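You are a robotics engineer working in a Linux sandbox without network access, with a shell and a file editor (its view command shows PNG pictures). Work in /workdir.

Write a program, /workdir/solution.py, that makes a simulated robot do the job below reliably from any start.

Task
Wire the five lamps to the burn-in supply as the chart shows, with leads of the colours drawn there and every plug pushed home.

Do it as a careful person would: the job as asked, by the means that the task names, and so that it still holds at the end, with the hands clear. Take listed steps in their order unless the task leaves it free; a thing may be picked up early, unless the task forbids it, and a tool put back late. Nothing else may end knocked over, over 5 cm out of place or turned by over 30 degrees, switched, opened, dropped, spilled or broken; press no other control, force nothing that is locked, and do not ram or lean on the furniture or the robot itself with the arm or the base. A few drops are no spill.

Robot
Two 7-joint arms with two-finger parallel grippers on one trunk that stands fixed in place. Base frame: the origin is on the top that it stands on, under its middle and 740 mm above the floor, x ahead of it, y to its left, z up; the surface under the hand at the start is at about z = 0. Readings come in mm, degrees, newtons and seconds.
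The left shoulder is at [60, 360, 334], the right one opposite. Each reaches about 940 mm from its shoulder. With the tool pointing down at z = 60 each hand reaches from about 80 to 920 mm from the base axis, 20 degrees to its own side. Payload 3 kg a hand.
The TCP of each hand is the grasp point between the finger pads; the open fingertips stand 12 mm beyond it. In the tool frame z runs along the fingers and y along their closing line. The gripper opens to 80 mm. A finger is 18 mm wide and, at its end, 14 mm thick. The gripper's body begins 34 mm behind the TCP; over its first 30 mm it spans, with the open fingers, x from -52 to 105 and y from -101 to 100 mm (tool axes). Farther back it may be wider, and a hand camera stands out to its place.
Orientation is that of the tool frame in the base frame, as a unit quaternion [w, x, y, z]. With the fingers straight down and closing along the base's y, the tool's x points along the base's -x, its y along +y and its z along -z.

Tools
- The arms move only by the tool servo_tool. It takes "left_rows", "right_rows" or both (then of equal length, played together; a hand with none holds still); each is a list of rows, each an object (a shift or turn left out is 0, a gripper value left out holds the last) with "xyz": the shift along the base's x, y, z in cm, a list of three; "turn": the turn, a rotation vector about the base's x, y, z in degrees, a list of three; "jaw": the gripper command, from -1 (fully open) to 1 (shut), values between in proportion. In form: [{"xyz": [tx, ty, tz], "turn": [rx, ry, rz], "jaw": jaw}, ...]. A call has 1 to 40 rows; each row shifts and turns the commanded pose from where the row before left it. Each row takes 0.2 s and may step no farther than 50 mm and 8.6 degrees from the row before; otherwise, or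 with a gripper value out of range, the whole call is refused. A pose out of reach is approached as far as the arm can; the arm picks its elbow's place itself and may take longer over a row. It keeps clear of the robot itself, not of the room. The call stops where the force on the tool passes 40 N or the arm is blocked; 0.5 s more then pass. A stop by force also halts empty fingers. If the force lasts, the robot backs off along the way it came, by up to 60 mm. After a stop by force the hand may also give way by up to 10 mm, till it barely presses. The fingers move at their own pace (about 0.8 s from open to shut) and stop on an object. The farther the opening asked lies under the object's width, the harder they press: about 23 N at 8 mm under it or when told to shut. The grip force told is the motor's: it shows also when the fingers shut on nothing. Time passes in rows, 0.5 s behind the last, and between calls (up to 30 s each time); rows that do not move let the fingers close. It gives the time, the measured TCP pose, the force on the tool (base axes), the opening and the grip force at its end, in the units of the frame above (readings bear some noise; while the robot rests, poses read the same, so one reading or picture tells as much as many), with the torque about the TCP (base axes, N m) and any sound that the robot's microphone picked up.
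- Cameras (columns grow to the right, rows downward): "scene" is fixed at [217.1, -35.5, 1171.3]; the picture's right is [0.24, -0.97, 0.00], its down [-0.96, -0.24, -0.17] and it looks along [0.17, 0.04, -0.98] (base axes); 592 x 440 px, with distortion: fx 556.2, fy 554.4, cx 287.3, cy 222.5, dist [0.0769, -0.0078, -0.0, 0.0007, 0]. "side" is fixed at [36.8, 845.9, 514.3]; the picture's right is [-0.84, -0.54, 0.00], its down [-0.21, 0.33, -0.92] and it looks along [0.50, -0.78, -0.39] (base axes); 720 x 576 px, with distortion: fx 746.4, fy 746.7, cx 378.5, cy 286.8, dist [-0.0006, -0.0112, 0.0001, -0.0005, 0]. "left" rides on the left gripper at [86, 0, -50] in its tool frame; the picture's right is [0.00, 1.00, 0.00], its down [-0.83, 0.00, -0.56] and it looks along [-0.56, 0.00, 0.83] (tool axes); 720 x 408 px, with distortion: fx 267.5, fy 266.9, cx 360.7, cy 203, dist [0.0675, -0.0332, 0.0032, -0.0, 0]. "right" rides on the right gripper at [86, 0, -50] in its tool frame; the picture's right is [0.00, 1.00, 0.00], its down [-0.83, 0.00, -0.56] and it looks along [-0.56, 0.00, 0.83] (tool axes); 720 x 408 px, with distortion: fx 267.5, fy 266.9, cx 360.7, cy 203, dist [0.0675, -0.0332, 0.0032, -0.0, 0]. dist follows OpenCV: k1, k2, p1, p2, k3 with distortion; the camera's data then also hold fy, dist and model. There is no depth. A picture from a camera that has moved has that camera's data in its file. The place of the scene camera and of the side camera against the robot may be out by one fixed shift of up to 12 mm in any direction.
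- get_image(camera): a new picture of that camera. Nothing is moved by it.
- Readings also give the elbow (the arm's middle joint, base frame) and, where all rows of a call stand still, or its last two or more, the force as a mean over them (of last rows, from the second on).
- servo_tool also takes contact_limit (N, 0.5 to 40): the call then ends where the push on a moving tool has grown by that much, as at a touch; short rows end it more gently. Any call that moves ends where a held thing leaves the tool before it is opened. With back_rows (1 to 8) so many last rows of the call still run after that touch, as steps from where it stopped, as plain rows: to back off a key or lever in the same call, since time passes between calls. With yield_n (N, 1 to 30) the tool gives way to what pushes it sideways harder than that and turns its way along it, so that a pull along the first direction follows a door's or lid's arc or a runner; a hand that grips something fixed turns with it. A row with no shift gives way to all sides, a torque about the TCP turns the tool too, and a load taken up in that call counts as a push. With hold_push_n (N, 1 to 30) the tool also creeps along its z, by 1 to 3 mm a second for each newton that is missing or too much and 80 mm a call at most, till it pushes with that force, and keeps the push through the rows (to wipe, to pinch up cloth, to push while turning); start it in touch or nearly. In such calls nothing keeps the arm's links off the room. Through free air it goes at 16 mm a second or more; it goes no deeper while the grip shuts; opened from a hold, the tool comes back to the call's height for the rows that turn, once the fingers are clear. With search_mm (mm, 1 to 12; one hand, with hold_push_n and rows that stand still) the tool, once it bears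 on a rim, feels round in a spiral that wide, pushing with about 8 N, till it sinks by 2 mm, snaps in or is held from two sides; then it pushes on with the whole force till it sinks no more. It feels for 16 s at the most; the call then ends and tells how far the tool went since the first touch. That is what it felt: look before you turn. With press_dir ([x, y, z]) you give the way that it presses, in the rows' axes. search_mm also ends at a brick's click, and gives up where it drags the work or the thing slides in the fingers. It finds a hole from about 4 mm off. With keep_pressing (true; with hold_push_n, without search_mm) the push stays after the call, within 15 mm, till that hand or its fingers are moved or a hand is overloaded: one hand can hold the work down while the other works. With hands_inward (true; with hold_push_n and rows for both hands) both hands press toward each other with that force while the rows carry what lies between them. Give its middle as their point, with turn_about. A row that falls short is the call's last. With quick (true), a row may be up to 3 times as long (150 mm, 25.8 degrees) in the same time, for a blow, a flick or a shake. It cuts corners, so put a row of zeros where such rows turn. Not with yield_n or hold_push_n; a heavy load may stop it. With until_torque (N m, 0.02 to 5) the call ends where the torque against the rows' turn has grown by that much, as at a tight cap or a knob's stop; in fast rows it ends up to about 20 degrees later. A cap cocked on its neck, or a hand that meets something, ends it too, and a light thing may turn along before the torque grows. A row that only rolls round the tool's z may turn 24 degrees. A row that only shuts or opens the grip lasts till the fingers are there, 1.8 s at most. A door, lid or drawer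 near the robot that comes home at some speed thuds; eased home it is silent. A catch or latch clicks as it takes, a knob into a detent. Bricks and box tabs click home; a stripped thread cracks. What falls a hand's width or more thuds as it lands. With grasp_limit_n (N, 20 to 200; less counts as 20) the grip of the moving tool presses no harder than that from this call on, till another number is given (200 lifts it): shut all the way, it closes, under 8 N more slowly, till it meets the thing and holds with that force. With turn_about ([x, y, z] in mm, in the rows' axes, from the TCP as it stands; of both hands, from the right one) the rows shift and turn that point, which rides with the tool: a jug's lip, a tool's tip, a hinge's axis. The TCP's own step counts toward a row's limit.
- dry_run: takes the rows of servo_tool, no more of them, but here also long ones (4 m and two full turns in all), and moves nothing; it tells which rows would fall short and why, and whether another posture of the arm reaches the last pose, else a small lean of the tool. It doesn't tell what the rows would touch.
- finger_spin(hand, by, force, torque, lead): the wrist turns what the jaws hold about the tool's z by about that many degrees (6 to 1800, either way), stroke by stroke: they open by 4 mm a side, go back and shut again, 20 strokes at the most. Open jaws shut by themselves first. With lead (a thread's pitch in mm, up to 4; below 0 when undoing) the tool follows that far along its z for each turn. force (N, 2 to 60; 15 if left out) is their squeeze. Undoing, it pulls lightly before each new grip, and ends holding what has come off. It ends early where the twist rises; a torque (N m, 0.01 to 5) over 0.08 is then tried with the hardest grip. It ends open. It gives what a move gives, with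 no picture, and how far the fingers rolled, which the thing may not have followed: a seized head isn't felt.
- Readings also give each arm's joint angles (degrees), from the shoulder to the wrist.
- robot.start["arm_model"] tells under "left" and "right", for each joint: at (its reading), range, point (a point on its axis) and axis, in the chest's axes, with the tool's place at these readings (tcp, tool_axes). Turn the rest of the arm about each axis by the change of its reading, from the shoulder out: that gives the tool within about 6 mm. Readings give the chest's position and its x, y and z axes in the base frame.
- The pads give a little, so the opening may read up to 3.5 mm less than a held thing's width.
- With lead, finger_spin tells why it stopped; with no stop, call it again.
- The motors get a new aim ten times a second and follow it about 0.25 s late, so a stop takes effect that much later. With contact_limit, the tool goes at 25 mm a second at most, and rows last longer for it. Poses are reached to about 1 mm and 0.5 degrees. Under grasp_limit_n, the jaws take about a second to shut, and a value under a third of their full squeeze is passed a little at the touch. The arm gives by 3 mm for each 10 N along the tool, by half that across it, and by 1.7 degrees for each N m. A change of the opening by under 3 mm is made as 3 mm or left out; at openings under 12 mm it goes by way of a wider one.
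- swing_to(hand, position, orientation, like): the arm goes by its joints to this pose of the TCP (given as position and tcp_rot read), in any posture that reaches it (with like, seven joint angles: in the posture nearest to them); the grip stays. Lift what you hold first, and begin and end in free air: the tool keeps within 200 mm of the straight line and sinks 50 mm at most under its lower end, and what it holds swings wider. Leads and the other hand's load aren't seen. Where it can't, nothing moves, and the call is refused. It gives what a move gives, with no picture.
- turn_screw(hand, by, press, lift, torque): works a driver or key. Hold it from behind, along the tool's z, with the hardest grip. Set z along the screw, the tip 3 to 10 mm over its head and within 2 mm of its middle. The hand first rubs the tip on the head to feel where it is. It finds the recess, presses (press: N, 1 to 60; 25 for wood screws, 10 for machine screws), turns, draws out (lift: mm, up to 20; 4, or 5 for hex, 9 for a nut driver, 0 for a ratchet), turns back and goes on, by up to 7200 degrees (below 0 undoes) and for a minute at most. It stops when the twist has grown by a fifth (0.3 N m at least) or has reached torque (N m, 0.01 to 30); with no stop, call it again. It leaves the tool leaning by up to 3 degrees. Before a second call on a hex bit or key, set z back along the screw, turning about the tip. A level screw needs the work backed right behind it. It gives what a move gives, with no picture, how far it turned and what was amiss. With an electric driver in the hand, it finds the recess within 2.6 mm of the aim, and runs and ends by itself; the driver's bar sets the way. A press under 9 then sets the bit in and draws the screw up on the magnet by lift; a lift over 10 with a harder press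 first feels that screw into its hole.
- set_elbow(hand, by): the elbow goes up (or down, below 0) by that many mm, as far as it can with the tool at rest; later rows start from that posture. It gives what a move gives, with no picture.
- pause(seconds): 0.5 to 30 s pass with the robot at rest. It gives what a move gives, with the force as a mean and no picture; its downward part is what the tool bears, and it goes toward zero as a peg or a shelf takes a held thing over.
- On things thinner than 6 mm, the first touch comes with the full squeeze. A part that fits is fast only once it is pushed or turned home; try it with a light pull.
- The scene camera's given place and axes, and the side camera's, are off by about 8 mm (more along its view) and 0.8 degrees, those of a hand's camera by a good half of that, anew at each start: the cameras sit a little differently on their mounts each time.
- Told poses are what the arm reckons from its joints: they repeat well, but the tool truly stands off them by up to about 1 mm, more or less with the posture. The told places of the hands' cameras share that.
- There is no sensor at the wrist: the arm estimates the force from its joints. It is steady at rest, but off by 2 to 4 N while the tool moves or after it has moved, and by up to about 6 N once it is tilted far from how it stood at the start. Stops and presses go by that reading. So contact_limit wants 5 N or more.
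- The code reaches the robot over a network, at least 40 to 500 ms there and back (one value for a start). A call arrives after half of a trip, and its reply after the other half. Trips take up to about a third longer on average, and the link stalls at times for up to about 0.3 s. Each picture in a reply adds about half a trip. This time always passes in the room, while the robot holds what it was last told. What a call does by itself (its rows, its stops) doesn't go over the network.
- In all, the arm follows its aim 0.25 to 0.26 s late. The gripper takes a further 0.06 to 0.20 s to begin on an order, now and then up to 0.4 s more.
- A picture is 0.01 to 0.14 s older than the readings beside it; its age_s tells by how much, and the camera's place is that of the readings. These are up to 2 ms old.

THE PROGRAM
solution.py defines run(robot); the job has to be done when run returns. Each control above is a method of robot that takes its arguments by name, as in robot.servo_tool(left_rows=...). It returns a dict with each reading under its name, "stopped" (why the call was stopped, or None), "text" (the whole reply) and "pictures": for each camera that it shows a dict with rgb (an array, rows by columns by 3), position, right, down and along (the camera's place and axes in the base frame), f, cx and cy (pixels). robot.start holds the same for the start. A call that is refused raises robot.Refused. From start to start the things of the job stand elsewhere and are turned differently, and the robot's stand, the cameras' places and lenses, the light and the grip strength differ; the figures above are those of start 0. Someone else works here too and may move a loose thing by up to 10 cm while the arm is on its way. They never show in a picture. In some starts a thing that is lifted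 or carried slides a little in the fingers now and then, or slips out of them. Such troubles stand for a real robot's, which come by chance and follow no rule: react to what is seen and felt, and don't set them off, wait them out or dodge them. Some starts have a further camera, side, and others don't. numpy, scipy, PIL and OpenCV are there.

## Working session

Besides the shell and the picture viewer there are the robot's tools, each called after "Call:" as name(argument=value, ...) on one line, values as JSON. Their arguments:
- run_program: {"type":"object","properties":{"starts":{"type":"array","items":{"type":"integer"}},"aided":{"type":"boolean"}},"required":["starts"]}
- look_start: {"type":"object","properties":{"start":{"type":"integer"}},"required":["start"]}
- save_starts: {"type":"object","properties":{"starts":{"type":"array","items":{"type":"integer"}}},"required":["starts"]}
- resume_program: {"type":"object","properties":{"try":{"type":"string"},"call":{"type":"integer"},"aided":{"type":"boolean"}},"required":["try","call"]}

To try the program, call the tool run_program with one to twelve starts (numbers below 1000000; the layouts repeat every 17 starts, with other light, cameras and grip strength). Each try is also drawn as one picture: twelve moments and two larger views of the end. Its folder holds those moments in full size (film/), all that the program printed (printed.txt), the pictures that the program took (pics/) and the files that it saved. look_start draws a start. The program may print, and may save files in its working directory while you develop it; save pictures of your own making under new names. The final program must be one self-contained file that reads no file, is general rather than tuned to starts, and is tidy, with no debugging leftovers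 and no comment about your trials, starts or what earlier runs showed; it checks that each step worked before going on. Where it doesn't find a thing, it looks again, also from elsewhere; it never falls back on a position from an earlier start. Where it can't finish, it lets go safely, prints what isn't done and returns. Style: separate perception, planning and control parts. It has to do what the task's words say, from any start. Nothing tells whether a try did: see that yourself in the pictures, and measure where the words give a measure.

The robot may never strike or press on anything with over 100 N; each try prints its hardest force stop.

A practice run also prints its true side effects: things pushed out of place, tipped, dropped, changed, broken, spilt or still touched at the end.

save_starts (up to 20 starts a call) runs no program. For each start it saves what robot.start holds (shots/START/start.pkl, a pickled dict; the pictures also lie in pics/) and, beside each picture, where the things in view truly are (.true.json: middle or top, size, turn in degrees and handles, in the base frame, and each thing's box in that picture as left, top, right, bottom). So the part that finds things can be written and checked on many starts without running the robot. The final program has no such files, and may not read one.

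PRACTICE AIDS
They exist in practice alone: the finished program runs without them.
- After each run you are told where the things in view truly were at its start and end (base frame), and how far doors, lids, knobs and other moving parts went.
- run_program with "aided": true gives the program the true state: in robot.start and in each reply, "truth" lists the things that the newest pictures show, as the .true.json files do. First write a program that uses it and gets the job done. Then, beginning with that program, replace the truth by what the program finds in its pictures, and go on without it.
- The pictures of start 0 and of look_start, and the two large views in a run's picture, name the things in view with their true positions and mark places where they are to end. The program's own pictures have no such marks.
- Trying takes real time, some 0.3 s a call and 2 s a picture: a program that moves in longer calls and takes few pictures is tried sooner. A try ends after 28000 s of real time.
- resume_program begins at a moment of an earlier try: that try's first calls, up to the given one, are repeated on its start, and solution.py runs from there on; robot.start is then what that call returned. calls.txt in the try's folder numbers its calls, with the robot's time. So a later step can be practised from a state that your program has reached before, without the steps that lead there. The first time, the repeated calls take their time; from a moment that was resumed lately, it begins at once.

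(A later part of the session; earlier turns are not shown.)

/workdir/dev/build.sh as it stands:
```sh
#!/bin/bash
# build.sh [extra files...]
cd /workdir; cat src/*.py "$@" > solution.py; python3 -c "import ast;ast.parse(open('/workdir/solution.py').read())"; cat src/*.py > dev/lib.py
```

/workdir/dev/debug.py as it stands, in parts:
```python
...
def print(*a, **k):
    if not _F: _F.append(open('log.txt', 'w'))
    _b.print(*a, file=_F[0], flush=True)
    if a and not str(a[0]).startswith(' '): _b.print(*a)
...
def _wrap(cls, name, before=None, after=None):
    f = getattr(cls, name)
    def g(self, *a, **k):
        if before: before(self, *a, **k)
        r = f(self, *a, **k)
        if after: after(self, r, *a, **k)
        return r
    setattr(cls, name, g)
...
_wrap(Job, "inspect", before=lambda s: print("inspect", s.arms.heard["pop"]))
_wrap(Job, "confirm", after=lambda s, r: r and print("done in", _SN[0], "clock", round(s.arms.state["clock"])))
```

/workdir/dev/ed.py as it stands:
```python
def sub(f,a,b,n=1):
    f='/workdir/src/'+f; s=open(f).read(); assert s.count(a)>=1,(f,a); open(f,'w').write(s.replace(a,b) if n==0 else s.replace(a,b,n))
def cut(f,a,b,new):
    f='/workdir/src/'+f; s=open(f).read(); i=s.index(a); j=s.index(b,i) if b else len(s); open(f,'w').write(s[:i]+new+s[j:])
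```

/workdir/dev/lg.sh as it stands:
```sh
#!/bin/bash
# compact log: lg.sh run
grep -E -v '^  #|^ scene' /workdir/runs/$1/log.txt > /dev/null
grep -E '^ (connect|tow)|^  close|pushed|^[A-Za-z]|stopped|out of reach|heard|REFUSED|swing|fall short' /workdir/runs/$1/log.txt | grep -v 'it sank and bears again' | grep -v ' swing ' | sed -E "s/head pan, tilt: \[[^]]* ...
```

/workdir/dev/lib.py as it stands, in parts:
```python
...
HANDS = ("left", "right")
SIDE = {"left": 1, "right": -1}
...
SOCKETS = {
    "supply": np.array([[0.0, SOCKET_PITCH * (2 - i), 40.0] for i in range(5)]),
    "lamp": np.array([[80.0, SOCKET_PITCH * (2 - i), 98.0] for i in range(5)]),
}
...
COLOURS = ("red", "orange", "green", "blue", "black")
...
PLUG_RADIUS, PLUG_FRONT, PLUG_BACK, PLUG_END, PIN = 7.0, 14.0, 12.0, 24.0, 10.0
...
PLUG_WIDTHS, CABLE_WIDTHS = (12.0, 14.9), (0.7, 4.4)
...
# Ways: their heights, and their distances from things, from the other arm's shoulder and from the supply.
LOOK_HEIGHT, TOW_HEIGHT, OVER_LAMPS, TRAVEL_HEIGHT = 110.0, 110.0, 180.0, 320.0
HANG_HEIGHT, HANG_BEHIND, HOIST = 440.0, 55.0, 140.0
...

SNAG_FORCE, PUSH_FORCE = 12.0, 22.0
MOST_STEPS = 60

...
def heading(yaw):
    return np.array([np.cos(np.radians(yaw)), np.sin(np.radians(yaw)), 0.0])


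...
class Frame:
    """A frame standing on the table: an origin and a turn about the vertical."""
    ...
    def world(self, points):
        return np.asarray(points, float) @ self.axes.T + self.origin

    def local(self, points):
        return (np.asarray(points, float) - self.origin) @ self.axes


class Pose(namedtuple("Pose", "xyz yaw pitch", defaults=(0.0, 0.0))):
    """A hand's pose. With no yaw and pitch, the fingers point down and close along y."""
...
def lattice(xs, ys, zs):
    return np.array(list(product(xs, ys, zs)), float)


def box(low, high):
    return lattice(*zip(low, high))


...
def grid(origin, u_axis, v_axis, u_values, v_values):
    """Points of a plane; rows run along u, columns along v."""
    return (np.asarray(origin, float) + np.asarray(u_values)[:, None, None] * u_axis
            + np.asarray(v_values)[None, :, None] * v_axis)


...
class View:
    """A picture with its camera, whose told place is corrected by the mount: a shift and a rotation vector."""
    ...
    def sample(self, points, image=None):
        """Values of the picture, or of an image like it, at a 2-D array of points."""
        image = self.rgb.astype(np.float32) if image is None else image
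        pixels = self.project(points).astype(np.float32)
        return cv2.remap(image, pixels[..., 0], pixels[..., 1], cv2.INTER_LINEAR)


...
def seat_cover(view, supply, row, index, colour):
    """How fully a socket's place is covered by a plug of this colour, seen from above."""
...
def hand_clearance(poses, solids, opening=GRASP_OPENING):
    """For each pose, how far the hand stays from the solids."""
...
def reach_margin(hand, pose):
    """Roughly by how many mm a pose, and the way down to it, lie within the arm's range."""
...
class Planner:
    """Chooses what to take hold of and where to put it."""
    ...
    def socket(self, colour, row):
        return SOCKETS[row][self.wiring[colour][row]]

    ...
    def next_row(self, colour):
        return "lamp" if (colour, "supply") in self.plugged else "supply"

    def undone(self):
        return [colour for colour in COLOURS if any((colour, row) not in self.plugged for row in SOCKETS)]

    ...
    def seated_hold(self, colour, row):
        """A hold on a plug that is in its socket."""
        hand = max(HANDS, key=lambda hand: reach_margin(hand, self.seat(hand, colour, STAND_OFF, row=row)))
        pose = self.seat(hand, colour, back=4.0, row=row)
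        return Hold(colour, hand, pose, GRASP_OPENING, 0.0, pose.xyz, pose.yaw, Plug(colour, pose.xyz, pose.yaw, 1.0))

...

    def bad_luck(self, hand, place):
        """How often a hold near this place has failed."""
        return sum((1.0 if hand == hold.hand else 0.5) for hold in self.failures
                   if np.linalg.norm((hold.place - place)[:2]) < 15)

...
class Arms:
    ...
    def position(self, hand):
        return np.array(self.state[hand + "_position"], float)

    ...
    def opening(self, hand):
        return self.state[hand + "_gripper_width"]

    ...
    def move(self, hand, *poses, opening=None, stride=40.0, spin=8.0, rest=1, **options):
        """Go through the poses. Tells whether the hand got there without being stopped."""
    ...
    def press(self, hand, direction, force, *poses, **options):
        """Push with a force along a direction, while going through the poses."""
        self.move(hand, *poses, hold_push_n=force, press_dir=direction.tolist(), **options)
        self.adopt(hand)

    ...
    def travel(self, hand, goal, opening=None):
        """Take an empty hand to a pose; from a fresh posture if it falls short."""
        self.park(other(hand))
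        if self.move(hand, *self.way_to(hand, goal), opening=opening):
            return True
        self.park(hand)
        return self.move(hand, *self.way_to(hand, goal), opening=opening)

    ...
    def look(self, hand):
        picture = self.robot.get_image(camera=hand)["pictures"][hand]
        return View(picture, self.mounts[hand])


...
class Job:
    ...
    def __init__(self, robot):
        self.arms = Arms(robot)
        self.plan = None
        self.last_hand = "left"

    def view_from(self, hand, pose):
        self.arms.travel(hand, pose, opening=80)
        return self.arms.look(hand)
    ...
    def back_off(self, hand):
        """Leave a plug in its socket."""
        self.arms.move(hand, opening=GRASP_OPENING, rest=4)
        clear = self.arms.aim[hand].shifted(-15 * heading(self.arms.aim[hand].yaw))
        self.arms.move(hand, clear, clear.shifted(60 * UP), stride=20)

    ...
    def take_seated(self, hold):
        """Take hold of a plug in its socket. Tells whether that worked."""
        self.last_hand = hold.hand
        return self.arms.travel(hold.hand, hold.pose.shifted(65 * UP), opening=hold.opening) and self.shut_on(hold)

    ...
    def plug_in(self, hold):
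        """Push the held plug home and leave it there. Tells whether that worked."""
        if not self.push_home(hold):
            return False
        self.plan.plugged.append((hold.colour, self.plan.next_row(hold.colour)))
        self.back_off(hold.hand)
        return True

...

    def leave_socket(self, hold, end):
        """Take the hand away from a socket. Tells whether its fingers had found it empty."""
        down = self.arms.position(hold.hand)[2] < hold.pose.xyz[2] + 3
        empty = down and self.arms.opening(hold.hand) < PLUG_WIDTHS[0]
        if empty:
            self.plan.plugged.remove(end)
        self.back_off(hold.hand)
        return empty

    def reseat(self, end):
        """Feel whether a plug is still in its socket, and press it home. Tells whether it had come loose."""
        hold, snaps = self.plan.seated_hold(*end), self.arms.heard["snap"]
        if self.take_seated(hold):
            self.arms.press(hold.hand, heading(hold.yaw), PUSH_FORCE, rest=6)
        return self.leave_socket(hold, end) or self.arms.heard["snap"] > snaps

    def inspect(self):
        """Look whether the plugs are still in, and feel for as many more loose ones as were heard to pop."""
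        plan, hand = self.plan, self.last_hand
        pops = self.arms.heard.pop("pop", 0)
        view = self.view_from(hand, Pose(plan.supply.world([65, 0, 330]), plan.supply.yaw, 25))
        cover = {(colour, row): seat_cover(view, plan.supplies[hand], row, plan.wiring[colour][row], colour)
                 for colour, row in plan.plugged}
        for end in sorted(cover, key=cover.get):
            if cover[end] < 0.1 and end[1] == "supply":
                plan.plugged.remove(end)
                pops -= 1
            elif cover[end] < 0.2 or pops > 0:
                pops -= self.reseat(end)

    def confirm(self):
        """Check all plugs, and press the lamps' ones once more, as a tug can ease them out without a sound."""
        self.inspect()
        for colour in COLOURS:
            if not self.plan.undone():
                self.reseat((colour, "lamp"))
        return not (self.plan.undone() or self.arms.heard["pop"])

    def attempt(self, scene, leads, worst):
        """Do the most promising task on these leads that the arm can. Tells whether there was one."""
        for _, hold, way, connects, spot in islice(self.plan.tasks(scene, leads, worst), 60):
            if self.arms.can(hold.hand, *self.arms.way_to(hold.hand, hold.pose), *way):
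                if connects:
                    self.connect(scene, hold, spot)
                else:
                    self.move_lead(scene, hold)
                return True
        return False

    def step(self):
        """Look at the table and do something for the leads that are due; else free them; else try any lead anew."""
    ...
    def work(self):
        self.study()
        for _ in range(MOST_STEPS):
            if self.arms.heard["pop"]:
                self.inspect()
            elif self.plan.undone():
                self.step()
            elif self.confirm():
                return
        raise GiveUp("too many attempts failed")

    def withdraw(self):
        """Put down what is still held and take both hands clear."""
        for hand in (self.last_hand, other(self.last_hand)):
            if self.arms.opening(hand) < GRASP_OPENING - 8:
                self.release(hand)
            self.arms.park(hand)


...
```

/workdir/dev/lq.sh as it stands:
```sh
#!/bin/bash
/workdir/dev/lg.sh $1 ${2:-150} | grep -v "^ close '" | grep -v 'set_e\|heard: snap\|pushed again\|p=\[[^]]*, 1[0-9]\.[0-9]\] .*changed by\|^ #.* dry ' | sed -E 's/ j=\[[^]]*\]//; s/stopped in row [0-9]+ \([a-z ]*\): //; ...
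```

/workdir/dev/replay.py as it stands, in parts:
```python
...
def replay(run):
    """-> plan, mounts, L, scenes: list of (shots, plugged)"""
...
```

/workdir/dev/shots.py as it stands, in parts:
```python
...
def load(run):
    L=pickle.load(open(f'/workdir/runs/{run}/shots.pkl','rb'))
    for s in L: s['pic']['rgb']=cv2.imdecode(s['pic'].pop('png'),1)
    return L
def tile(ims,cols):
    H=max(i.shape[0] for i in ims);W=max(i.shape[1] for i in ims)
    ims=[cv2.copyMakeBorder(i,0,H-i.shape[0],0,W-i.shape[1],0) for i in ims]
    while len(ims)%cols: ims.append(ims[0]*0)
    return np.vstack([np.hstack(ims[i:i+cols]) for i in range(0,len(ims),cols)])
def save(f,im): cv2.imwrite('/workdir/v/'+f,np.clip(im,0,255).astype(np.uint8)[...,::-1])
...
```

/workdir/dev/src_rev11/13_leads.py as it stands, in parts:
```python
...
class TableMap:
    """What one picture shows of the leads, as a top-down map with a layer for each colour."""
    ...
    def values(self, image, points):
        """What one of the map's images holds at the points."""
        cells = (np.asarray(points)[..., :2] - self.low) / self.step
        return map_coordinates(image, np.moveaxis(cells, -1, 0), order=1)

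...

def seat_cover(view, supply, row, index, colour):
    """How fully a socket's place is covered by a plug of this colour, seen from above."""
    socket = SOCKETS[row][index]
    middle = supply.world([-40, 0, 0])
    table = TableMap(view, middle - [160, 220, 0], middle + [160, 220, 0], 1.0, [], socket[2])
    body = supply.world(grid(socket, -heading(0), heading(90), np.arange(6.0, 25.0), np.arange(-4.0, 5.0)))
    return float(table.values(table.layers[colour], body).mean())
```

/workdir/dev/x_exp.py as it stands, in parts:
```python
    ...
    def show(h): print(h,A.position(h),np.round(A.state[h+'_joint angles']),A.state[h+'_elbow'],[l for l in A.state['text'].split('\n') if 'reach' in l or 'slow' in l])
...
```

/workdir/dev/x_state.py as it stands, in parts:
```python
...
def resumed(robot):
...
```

View /workdir/v/a.png

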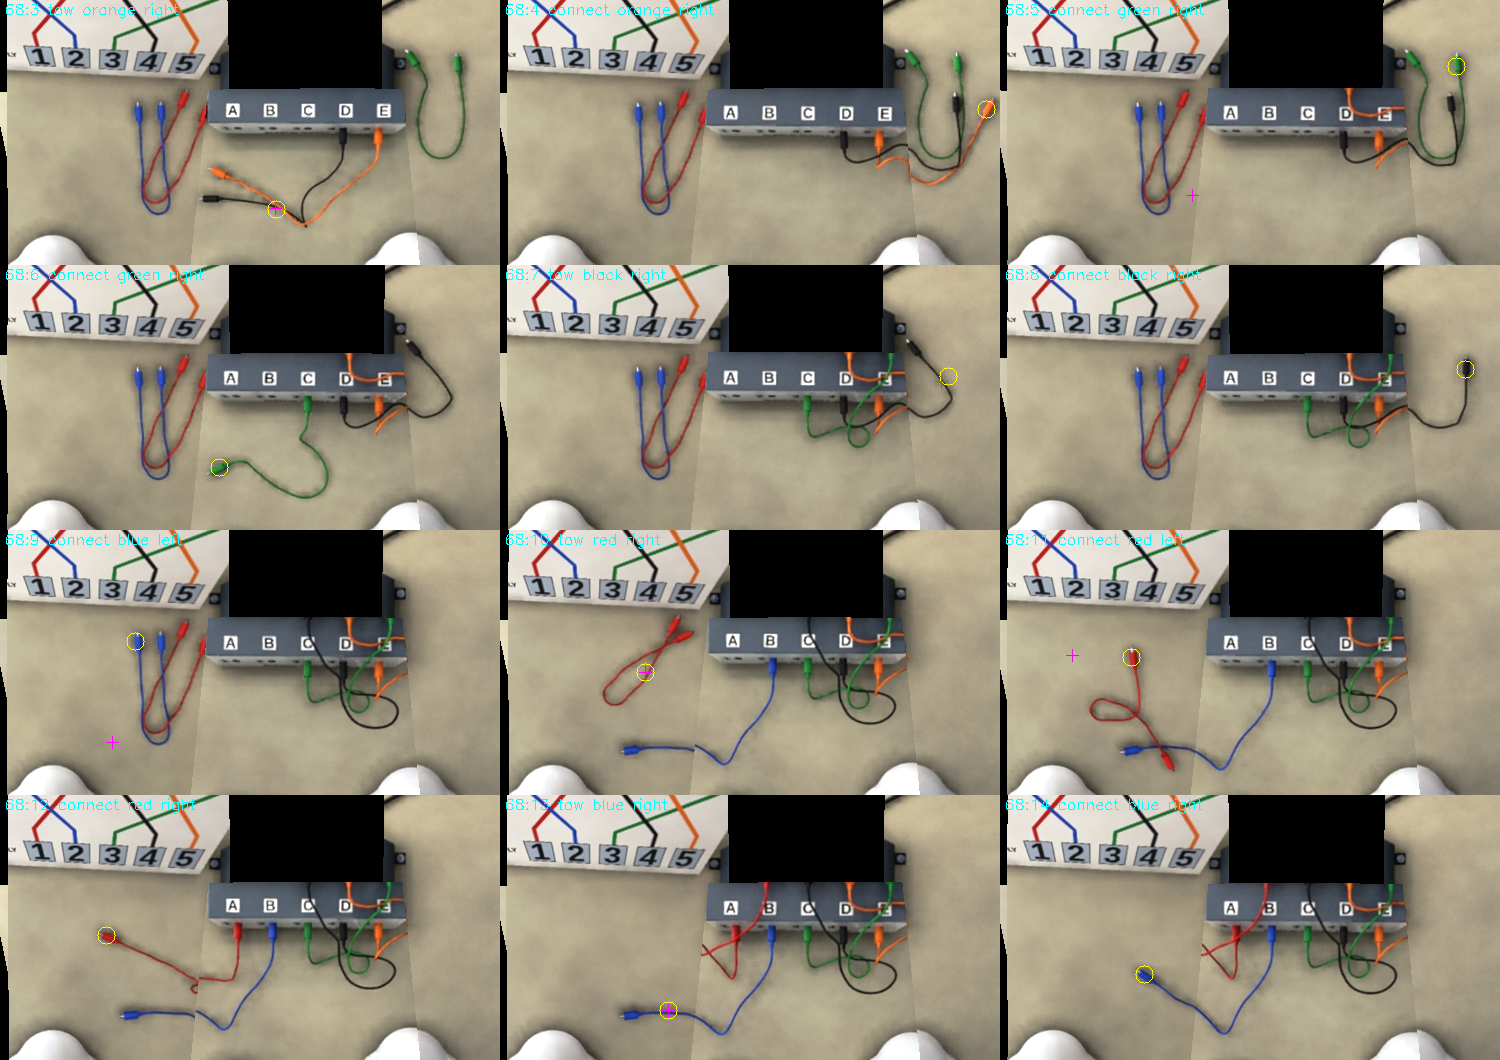

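```bash
cd /workdir; tail -62 runs/045_start168/log.txt | head -8 | cut -c1-150; cd dev; N=$(grep -A3 "^inspect" ../runs/045_start168/log.txt | grep image | sed 's/ *#\([0-9]*\).*/\1/'); echo $N; python3 mkres.py 045_start168:$N; cat > x_t.py <<'EOF'

def run(robot):
    job = resumed(robot); plan = job.plan; hand = job.last_hand
    for x, z, pitch in ((60, 150, 10), (45, 150, 10), (30, 150, 20)):
        for y in (100, 0, -100):
            pose = Pose(plan.supply.world([x, y, z]), plan.supply.yaw, pitch)
            print(hand, reach_margin(hand, pose), job.arms.move(hand, pose))
            job.arms.look(hand)
EOF
cd ..; dev/build.sh dev/x_state.py dev/x_t.py dev/debug.py
```

```text
  #423 servo r t=1469 p=[389.5, -20.4, 105.7] F=[0.1, -0.9, -1.8] w=13.1 j=[-65, -31, 116, 139, 50, 37, 11]
  #424 servo r t=1471 p=[390.1, -20.3, 105.2] F=[-20.5, -3.5, 4.4] w=13.1 j=[-66, -31, 116, 138, 50, 38, 11]
   pushed blue right [-3.8 -0.1 -0.3] 1
  #425 servo r t=1473 p=[390.0, -20.3, 105.2] F=[-0.5, -0.5, -1.9] w=28.1 j=[-66, -31, 116, 138, 50, 38, 11]
  #426 servo r t=1475 p=[382.4, -20.5, 165.2] F=[-1.5, 0.0, -2.1] w=28.1 j=[-49, -26, 98, 141, 40, 43, 18]
inspect 0
  #427 servo r t=1478 p=[394.2, -150.0, 330.3] F=[-0.5, -1.6, 0.1] w=80.0 j=[-33, -22, 54, 130, 24, 90, 10]
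  #428 image right shot70
428
[1478]
```

Call:
resume_program(try="045_start168", call=428, aided=true)

```text
start 168: the program ran to its end; ended at 1495 s after 18 calls; force stops 0; side effects: none; picture: runs/046_start168/film.png
truly, at the start (base frame, mm): red lead middle [282.0, 126.0, 4.0]; red plug middle [406.0, 101.0, 7.0], turned -113.0 degrees; red plug middle [374.0, 59.0, 7.0], turned -107.0 degrees; blue lead middle [262.0, 157.0, 3.0]; blue plug middle [378.0, 189.0, 7.0], turned -86.0 degrees; blue plug middle [381.0, 144.0, 7.0], turned -87.0 degrees; green lead middle [386.0, -461.0, 4.0]; green plug middle [493.0, -421.0, 7.0], turned -73.0 degrees; green plug middle [506.0, -463.0, 7.0], turned -73.0 degrees; black lead middle [288.0, 360.0, 3.0]; black plug middle [408.0, 356.0, 7.0], turned -103.0 degrees; black plug middle [398.0, 313.0, 7.0], turned -103.0 degrees; orange lead middle [305.0, -431.0, 3.0]; orange plug middle [425.0, -434.0, 7.0], turned -102.0 degrees; orange plug middle [416.0, -477.0, 7.0], turned -102.0 degrees; wiring chart middle [553.0, 274.0, 133.0], turned -93.0 degrees
truly, at the end (base frame, mm): red lead middle [293.0, -8.0, 46.0]; red plug middle [316.0, -20.0, 40.0], turned 90.0 degrees; red plug middle [396.0, -85.0, 98.0], turned -90.0 degrees; blue lead middle [272.0, -11.0, 34.0]; blue plug middle [316.0, -85.0, 40.0], turned -90.0 degrees; blue plug middle [396.0, -20.0, 98.0], turned 90.0 degrees; green lead middle [284.0, -226.0, 40.0]; green plug middle [396.0, -280.0, 98.0], turned -90.0 degrees; green plug middle [316.0, -150.0, 40.0], turned -90.0 degrees; black lead middle [267.0, -227.0, 79.0]; black plug middle [313.0, -216.0, 40.0], turned -89.0 degrees; black plug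 middle [396.0, -150.0, 98.0], turned -100.0 degrees; orange lead middle [326.0, -298.0, 62.0]; orange plug middle [316.0, -280.0, 40.0], turned -90.0 degrees; orange plug middle [396.0, -215.0, 98.0], turned -90.0 degrees
right 129.58395167477454 True
right 142.57751770679454 True
right 103.00847666184285 True
right 127.2128942180127 True
right 129.6572028637935 True
right 88.70745325929408 True
right 130.40377775535637 True
right 146.72068154679147 True
right 107.55889225453654 True
real time 12 cpu 1
```

```bash
cd /workdir; dev/lq.sh 045_start164 150 | grep -v "STOPPED\|REGRIP" | cut -c1-130 | head -70
```

```text
 connect 'blue', 'right', [277.2, 198.7, 14.5], yaw=-1.0), opening=32.0, cost=3.7, yaw=10.9) supply [ 208.9 -208.7 7. ]
MISSED blue
 connect 'orange', 'right', [ 481.6, -354.5, 14.5], yaw=-32.3), cost=0.6, yaw=-32.3) supply [209.8 47.4 7. ]
 pushed orange right [-4.6 -0.7 -0.1] 1
 connect 'green', 'right', [ 411.6, -368.2, 14.5], yaw=-37.7), cost=0.5, yaw=-37.7) supply [ 378.4 -377.2 7. ]
 pushed green right [-3.9 -0.6 -0.4] 1
 connect 'black', 'right', [471.3, 242.8, 14.5], yaw=36.1), cost=1.2, yaw=36.1) supply [ 433.9 -422.1 7. ]
 pushed black right [-5.4 -0.6 0.4] 1
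 connect 'black', 'right', [ 429.6, -371. , 14.5], yaw=-85.3), cost=0.8, yaw=-85.3) lamp None
 pushed black right [-4.4 -0.3 -0.7] 1
 connect 'green', 'right', [ 358.3, -344.5, 14.5], yaw=-62.2), cost=1.0, yaw=-62.2) lamp None
 pushed green right [-4.5 -0.3 -0.2] 1
 connect 'orange', 'right', [181.4, 21.2, 14.5], yaw=95.8), opening=44.0, cost=1.2, yaw=95.8) lamp None
 pushed orange right [-4.1 -0.2 -0.1] 1
 connect 'red', 'right', [353.7, 240.5, 14.5], yaw=17.8), opening=60.0, cost=1.8, yaw=17.8) supply [ 168.5 -180.8 7. ]
 pushed red right [-4.5 -0.5 -0.2] 1
 tow 'blue', 'right', [216.2, 141.7, 13. ], yaw=16.7), cost=1.8, yaw=16.7, ahead=67.0)
 connect 'blue', 'left', [408.8, 315.5, 14.5], yaw=6.2), cost=1.1, yaw=6.2) supply [409.1 335.7 7. ]
 pushed blue left [-4.1 -1.1 -0.7] 1
 connect 'blue', 'left', [398.9, 287.1, 14.5], yaw=63.7), cost=0.5, yaw=63.7) lamp None
 pushed blue left [-4.5 -1.1 -0.3] 1
 connect 'red', 'left', [ 169. , -152.4, 14.5], yaw=-107.9), cost=1.0, yaw=-107.9) lamp None
 pushed red left [-4.4 -0.9 0. ] 1
inspect 0
UNPLUG ('orange', 'lamp')
 #371 servo r t=1288 p=[363.1, -114.4, 105.0] w=13.0 heard: pop
UNPLUG ('black', 'lamp')
 #410 servo r t=1407 p=[363.1, -49.4, 104.9] w=12.8 heard: pop
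 #412 servo r t=1424 p=[362.7, -49.8, 470.0] w=13.0 the force on the tool changed by
FAILED lay black
 #416 servo r t=1444 p=[355.3, -56.1, 102.2] w=13.0 the force on the tool changed by as
 pushed black right [42. 58.2 54.7] 0
FAILED push black
 #417 servo r t=1446 p=[355.7, -55.7, 89.7] w=12.8 the force on the tool changed by as
UNPLUG ('red', 'lamp')
 #452 servo l t=1542 p=[364.4, 15.9, 105.2] w=12.8 heard: pop
UNPLUG ('green', 'lamp')
 #492 servo l t=1665 p=[364.4, -179.7, 105.5] w=13.0 heard: pop
 tow 'black', 'left', [ 269.4, -120.3, 15.4], yaw=-171.9, pitch=32.0), opening=36.0, cost=5.0, yaw=212.0, ahead=-49.0)
 #534 servo l t=1779 p=[272.5, -112.1, 15.2] w=27.8 the force on the tool changed b
 #544 servo l t=1798 p=[274.8, -112.2, 77.3] w=2.6 heard: pop the force on the tool 
FAILED lay black
PUTBACK black the force on the tool changed by as much as was asked; the commanded pose now lies on the row's line, as f
 #545 servo l t=1799 p=[277.7, -108.9, 91.5] w=2.6 the force on the tool changed by 
FAILED lay black
inspect 1
 tow 'black', 'left', [ 205.8, -152.5, 13. ], yaw=-43.2), cost=4.1, yaw=316.7, ahead=-60.0)
 tow 'black', 'left', [376.8, 374.3, 13. ], yaw=-103.6), cost=1.7, yaw=256.3, ahead=49.0)
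 tow 'black', 'left', [378.8, 536.4, 13. ], yaw=-83.2), cost=4.0, yaw=276.7, ahead=-60.0)
 connect 'black', 'left', [365.8, 530.5, 14.5], yaw=-23.3), cost=0.5, yaw=-23.3) supply [122.3 181.6 7. ]
 pushed black left [-5. -1.1 -0.6] 1
 connect 'black', 'right', [128.4, 127.8, 14.5], yaw=206.9), opening=44.0, cost=1.9, yaw=-153.0) lamp None
 pushed black right [-4.1 -0.3 -1.3] 1
 connect 'red', 'left', [403.3, 282.3, 14.5], yaw=41.4), cost=0.4, yaw=41.4) lamp None
 pushed red left [-4.3 -1. -0.6] 1
 connect 'green', 'left', [ 291.1, -294.7, 14.5], yaw=-73.2), opening=32.0, cost=2.3, yaw=-61.2) lamp None
 pushed green left [-4. -1. 0.4] 1
 connect 'orange', 'right', [188.4, 122.4, 14.5], yaw=107.6), cost=5.6, yaw=107.6) lamp None
 pushed orange right [-4.2 -0.2 0.1] 1
inspect 0
UNPLUG ('orange', 'lamp')
 #856 servo r t=2850 p=[363.1, -114.7, 105.0] w=13.6 heard: pop
 #860 servo r t=2872 p=[183.8, 122.5, 19.3] w=13.6 the force on the tool changed b
 tow 'black', 'left', [237.3, -30.3, 14.7], yaw=-30.0, pitch=-15.0), opening=32.0, cost=4.2, yaw=317.9, ahead=145.0)
 #887 servo l t=2942 p=[243.5, -30.0, 115.4] w=2.3 the force on the tool changed by a
FAILED lay black
PUTBACK black the force on the tool changed by as much as was asked; the commanded pose now lies on the row's line, as f
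 tow 'black', 'right', [237.4, -19.1, 14.9], yaw=151.8, pitch=18.0), cost=5.4, yaw=511.8, ahead=-145.0)
 #933 servo r t=3064 p=[200.2, -71.9, 117.2] w=2.6 heard: pop
inspect 1
```

```bash
cd /workdir/dev; cat > t63.py <<'EOF'
from replay import *
plan,m,L,scene,n=replay('045_start164'); ims=[]
for s in L:
    if 'inspect' in s['by']:
        v=View(s['pic'],m[s['cam']]); sup=plan.supplies[s['cam']]
        print(s['n'],[round(seat_cover(v,sup,'supply',plan.wiring[c]['supply'],c),2) for c in COLOURS])
        G=sup.world(grid([0,0,40],heading(0),heading(90),np.arange(40,-150,-.6),np.arange(180,-180,-.6)))
        ims.append(np.clip(v.sample(G),0,255).astype(np.uint8))
save('b.png',tile(ims,2))
plan,m,L,scene,n=replay('045_start168'); L=load('046_start168'); ims=[]
for s in L:
    v=View(s['pic'],m[s['cam']]); sup=plan.supplies[s['cam']]
    G=sup.world(grid([0,0,40],heading(0),heading(90),np.arange(10,-50,-.25),np.arange(150,-150,-.25)))
    im=np.clip(v.sample(G),0,255).astype(np.uint8); im[40,::3]=255; im[40+104,::3]=255; ims.append(im[:200]); print(sup.local(v.position))
save('a.png',tile(ims[:6],1))
EOF
python3 t63.py
```

```text
341 [1.0, 1.0, 1.0, 0.66, 0.09]
553 [1.0, 1.0, 1.0, 1.0, 0.64]
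826 [1.0, 1.0, 1.0, 0.26, 0.08]
940 [1.0, 1.0, 1.0, 1.0, 0.01]
1203 [1.0, 0.83, 1.0, 1.0, 1.0]
1429 [1.0, 1.0, 1.0, 0.99, 0.12]
[-13.1 103.5 209.3]
[-12.8   3.1 209.3]
[-13.2 -96.7 209.5]
[-28.  103.5 209.5]
[-28.3   3.8 209.6]
[-27.5 -96.7 209.5]
[-32.1 103.1 220.7]
[-31.5   3.2 220.5]
[-31.7 -96.3 220.5]
```

View /workdir/v/b.png

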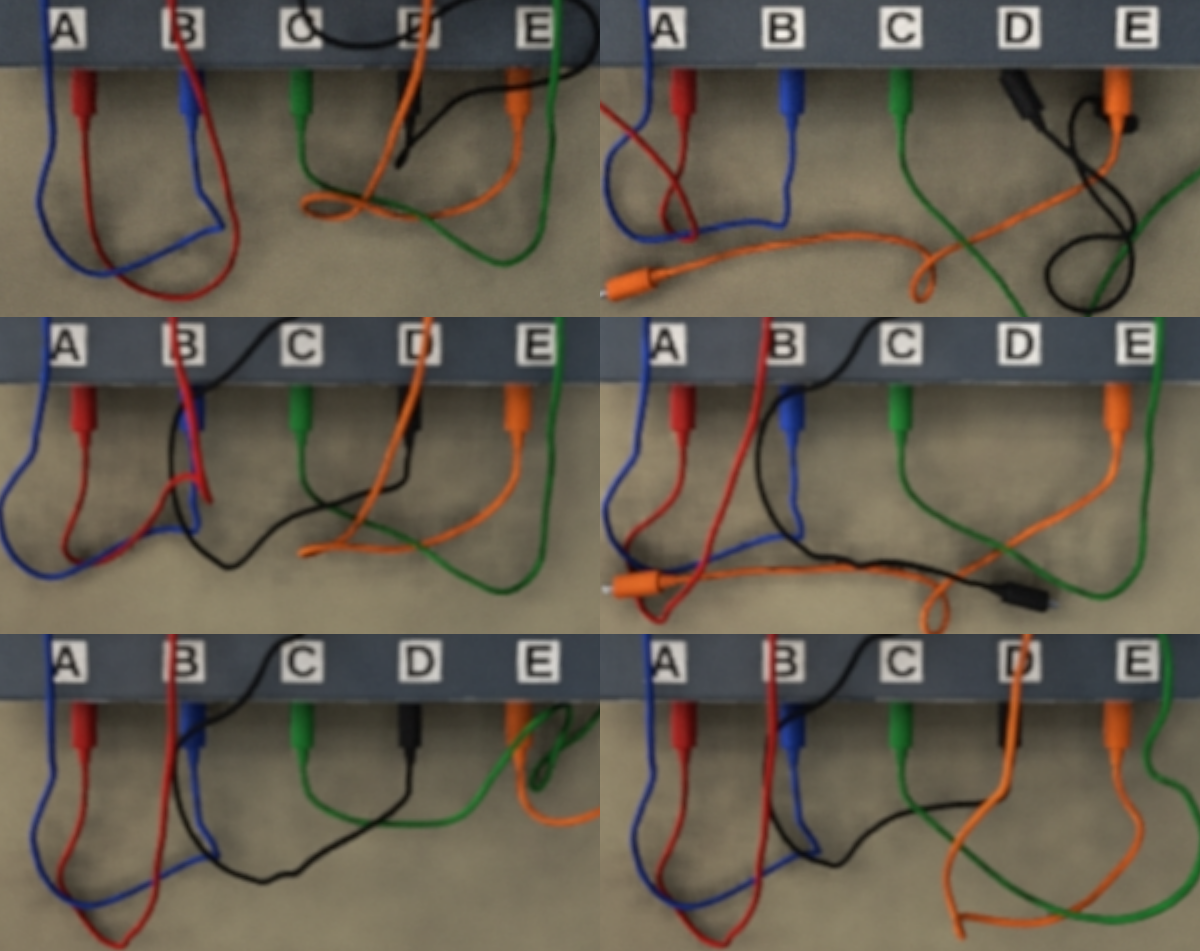

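View /workdir/v/a.png

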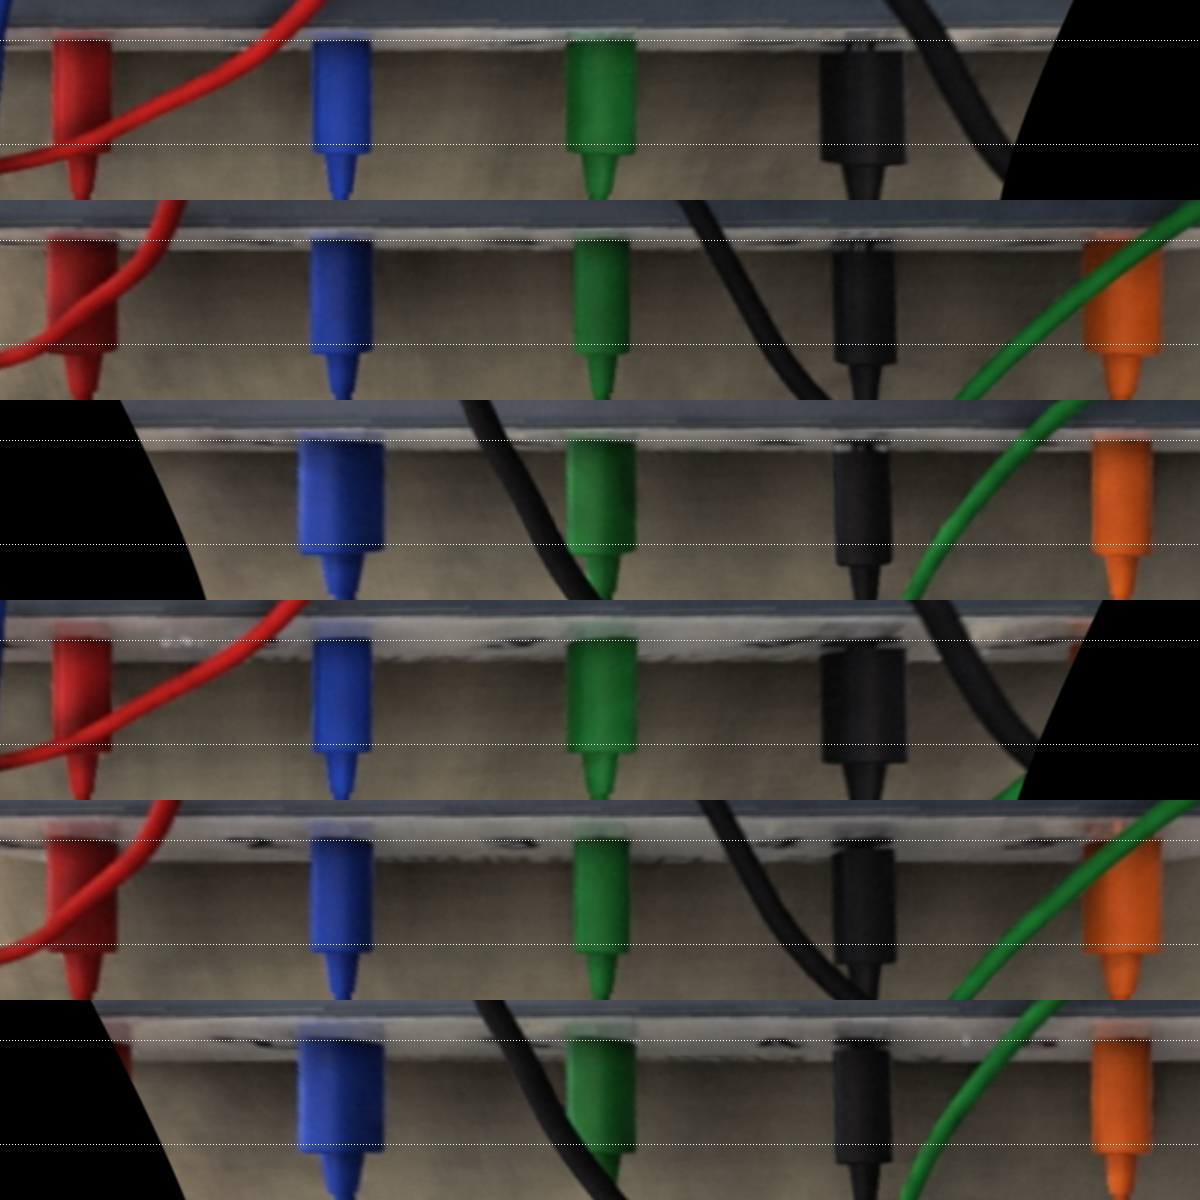

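```bash
cd /workdir/dev; python3 - <<'EOF'
exec(open('/workdir/dev/ed.py').read())
cut('13_leads.py','def seat_cover(','\0END','') if 0 else None
s=open('/workdir/src/13_leads.py').read()
s=s[:s.index('def seat_cover(')]+'''def socket_map(view, supply):
    """A map of the plane in which the supply's plugs lie."""
    corners = supply.world(box((-90, -200, 0), (-4, 200, 0)))
    return TableMap(view, corners.min(axis=0), corners.max(axis=0), 0.5, [], SOCKETS["supply"][0, 2])


def stand_out(maps, supply, socket, colour):
    """How far a plug stands out of its socket, told by where its body's flanks end; None if they don't show."""
    backs, gaps = np.arange(-8.0, 14.0, 0.25), []
    for table, side in product(maps, (1, -1)):
        _, across, height = supply.local(table.eye) - socket
        flank = side * (PLUG_RADIUS - 1.3) * np.hypot(across, height) / height
        strip = supply.world(socket + lattice(-2 * PLUG_FRONT - backs, (flank,), (0,)))
        own = table.values(table.shadowless[colour], strip)
        hidden = max(table.values(table.shadowless[lead], strip).max() for lead in COLOURS if lead != colour)
        gap = backs[0] + 0.25 * own.sum()
        blur = 0.25 * np.abs(own - (backs < gap)).sum()
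        if abs(across) < height and hidden < 0.5 and -3 < gap < 10 and blur < 1.5:
            gaps.append(gap)
    return float(np.median(gaps)) if len(gaps) > 1 else None


'''
open('/workdir/src/13_leads.py','w').write(s)
EOF
./build.sh; cat > t64.py <<'EOF'
from replay import *; import time
plan,m,L,scene,n=replay('045_start168'); L=load('046_start168')
sup=plan.supplies['right']; t=time.time()
maps=[socket_map(View(s['pic'],m[s['cam']]),sup) for s in L]; print(time.time()-t)
for c in COLOURS:
    print(c,stand_out(maps,sup,plan.socket(c,'supply'),c),[None if g is None else round(g,1) for g in [stand_out([t],sup,plan.socket(c,'supply'),c) for t in maps]])
EOF
python3 t64.py
```

```text
1.0611445903778076
red 0.09561014175415039 [1.4, -0.0, None, 0.7, -0.1, None, 0.6, -0.4, None]
orange 0.48601770401000977 [None, 0.5, 0.8, None, 0.5, 0.5, None, 0.4, 0.5]
green 0.5011539459228516 [0.5, 0.6, None, 0.5, 0.5, None, 0.5, 0.3, None]
blue 0.28264665603637695 [0.5, 0.3, 0.3, 0.3, 0.2, 0.2, 0.4, 0.2, 0.2]
black 2.8265624046325684 [2.7, None, None, 2.6, None, None, 2.8, None, None]
```

```bash
cd /workdir/dev; python3 - <<'EOF'
exec(open('/workdir/dev/ed.py').read())
s=open('/workdir/src/40_job.py').read()
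a=s.index('    def leave_socket('); b=s.index('    def attempt(')
s=s[:a]+'''    def leave_socket(self, hold, end):
        """Take the hand away from a socket, noting whether its fingers had found it empty."""
        down = self.arms.position(hold.hand)[2] < hold.pose.xyz[2] + 3
        if down and self.arms.opening(hold.hand) < PLUG_WIDTHS[0]:
            self.plan.plugged.remove(end)
        self.back_off(hold.hand)

    def reseat(self, end):
        """Feel whether a plug is still in its socket, and press it home."""
        hold = self.plan.seated_hold(*end)
        if self.take_seated(hold):
            self.arms.press(hold.hand, heading(hold.yaw), PUSH_FORCE, rest=6)
        self.leave_socket(hold, end)

    def doubtful(self):
        """The supply's plugs that are not seen to be home. They are looked at from many sides, past the cables."""
        plan, maps = self.plan, []
        hand = plan.inspector()
        supply, (first, *rest) = plan.supplies[hand], plan.inspection(hand)
        self.arms.travel(hand, first, opening=80)
        for pose in (first, *rest):
            self.arms.move(hand, pose)
            maps.append(socket_map(self.arms.look(hand), supply))
        self.last_hand = hand
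        gaps = {end: stand_out(maps, supply, plan.socket(*end), end[0]) for end in plan.plugged if end[1] == "supply"}
        return [end for end, gap in gaps.items() if gap is None or gap > HOME_GAP]

    def inspect(self):
        """Check the plugs, as a tug can ease them out without a sound. Tells whether all ten are home.

        The supply's plugs lie among the cables, so only doubtful ones are pressed again, twice at the most.
        """
        self.arms.heard["pop"] = 0
        loose = [end for end in self.doubtful() if self.pressed[end] < 2]
        self.pressed.update(loose)
        for end in loose + [end for end in self.plan.plugged if end[1] == "lamp"]:
            self.reseat(end)
        return not (loose or self.plan.undone() or self.arms.heard["pop"])

'''+s[b:]
open('/workdir/src/40_job.py','w').write(s)
sub('40_job.py','''            if self.arms.heard["pop"]:
                self.inspect()
            elif self.plan.undone():
                self.step()
            elif self.confirm():
                return
''','''            if self.plan.undone() and not self.arms.heard["pop"]:
                self.step()
            elif self.inspect():
                return
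''')
sub('40_job.py','''        self.last_hand = "left"

''','''        self.last_hand = "left"
        self.pressed = Counter()    # how often each end was pressed again since it went in

''')
sub('40_job.py','''        self.plan.plugged.append((hold.colour, self.plan.next_row(hold.colour)))
''','''        end = (hold.colour, self.plan.next_row(hold.colour))
        self.plan.plugged.append(end)
        self.pressed[end] = 0
''')
sub('20_plan.py','''    def bad_luck(''','''    def inspection(self, hand):
        """Poses from which a hand sees the supply's plugs from above and close by."""
        supply = self.supplies[hand]
        return [Pose(supply.world([46 + 18 * (-1) ** count, SIDE[hand] * y, INSPECTION_HEIGHT]), supply.yaw, 10)
                for count, y in enumerate(range(-150, 151, 50))]

    def inspector(self):
        """The hand that reaches these poses better."""
        return max(HANDS, key=lambda hand: min(reach_margin(hand, pose) for pose in self.inspection(hand)))

    def bad_luck(''')
sub('00_head.py','LOOK_HEIGHT, TOW_HEIGHT, OVER_LAMPS, TRAVEL_HEIGHT = 110.0, 110.0, 180.0, 320.0','LOOK_HEIGHT, TOW_HEIGHT, INSPECTION_HEIGHT, OVER_LAMPS, TRAVEL_HEIGHT = 110.0, 110.0, 160.0, 180.0, 320.0')
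sub('00_head.py','SNAG_FORCE, PUSH_FORCE = 12.0, 22.0\n','SNAG_FORCE, PUSH_FORCE, HOME_GAP = 12.0, 22.0, 1.7\n')
d=open('/workdir/dev/debug.py').read()
d=d.replace('''_wrap(Job, "confirm", after''','''_wrap(Job, "inspect", after''')
d+='''_stand_out = stand_out
def stand_out(maps, supply, socket, colour):
    r = _stand_out(maps, supply, socket, colour); _GAPS.append((colour, r and round(r, 1))); return r
_GAPS = []
_wrap(Job, "doubtful", after=lambda s, r: (print("gaps", *[f"{c}:{g}" for c, g in _GAPS]), _GAPS.clear()))
'''
open('/workdir/dev/debug.py','w').write(d)
EOF
./build.sh; python3 - <<'EOF'
from lib import *
ch=Frame(650,300,0); W={c:{'supply':0,'lamp':0} for c in COLOURS}
for x in (330,380):
    for y in (50,0,-50,-100,-150):
        s=Frame(x,y,0); p=Planner({'left':s,'right':s},ch,W); h=p.inspector()
        print(x,y,h,[round(reach_margin(h,q)) for q in p.inspection(h)],hand_clearance(p.inspection(h),p.fixed,80).min().round())
EOF
cat > x_go.py <<'EOF'


def run(robot):
    job = resumed(robot); job.study = lambda: None
    try:
        job.work()
    except (GiveUp, robot.Refused) as trouble:
        print(f"Not done: {trouble}.", job.plan.undone())
    job.withdraw()
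EOF
cd ..; dev/build.sh dev/x_state.py dev/x_go.py dev/debug.py
```

```text
330 50 left [108, 108, 122, 124, 140, 117, 125] 13.0
330 0 left [102, 102, 114, 116, 130, 134, 147] 13.0
330 -50 right [108, 108, 122, 124, 140, 117, 125] 13.0
330 -100 right [114, 116, 130, 134, 147, 93, 108] 13.0
330 -150 right [122, 124, 140, 117, 125, 74, 97] 13.0
380 50 left [115, 116, 129, 132, 147, 153, 168] 13.0
380 0 left [108, 110, 121, 124, 137, 142, 157] 13.0
380 -50 right [115, 116, 129, 132, 147, 153, 168] 13.0
380 -100 right [121, 124, 137, 142, 157, 138, 156] 13.0
380 -150 right [129, 132, 147, 153, 168, 122, 146] 13.0
```

Call:
resume_program(try="045_start168", call=428, aided=true)

```text
start 168: the program ran to its end; ended at 1744 s after 130 calls; force stops 0; side effects: none; picture: runs/047_start168/film.png
truly, at the start (base frame, mm): red lead middle [282.0, 126.0, 4.0]; red plug middle [406.0, 101.0, 7.0], turned -113.0 degrees; red plug middle [374.0, 59.0, 7.0], turned -107.0 degrees; blue lead middle [262.0, 157.0, 3.0]; blue plug middle [378.0, 189.0, 7.0], turned -86.0 degrees; blue plug middle [381.0, 144.0, 7.0], turned -87.0 degrees; green lead middle [386.0, -461.0, 4.0]; green plug middle [493.0, -421.0, 7.0], turned -73.0 degrees; green plug middle [506.0, -463.0, 7.0], turned -73.0 degrees; black lead middle [288.0, 360.0, 3.0]; black plug middle [408.0, 356.0, 7.0], turned -103.0 degrees; black plug middle [398.0, 313.0, 7.0], turned -103.0 degrees; orange lead middle [305.0, -431.0, 3.0]; orange plug middle [425.0, -434.0, 7.0], turned -102.0 degrees; orange plug middle [416.0, -477.0, 7.0], turned -102.0 degrees; wiring chart middle [553.0, 274.0, 133.0], turned -93.0 degrees
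truly, at the end (base frame, mm): red lead middle [293.0, -8.0, 46.0]; red plug middle [316.0, -20.0, 40.0], turned 90.0 degrees; red plug middle [396.0, -85.0, 98.0], turned -90.0 degrees; blue lead middle [272.0, -11.0, 34.0]; blue plug middle [316.0, -85.0, 40.0], turned -90.0 degrees; blue plug middle [396.0, -20.0, 98.0], turned 90.0 degrees; green lead middle [283.0, -228.0, 38.0]; green plug middle [396.0, -280.0, 98.0], turned -90.0 degrees; green plug middle [316.0, -150.0, 40.0], turned -90.0 degrees; black lead middle [267.0, -225.0, 73.0]; black plug middle [316.0, -215.0, 39.0], turned -90.0 degrees; black plug middle [396.0, -150.0, 98.0], turned -131.0 degrees; orange lead middle [327.0, -297.0, 62.0]; orange plug middle [316.0, -280.0, 40.0], turned -90.0 degrees; orange plug middle [396.0, -215.0, 98.0], turned -90.0 degrees
inspect 0
gaps black:2.8 orange:0.7 green:0.3 blue:0.2 red:0.1
inspect 0
gaps black:0.2 orange:0.7 green:0.3 blue:0.1 red:-0.0
done in 0 clock 1739
real time 109 cpu 3
```

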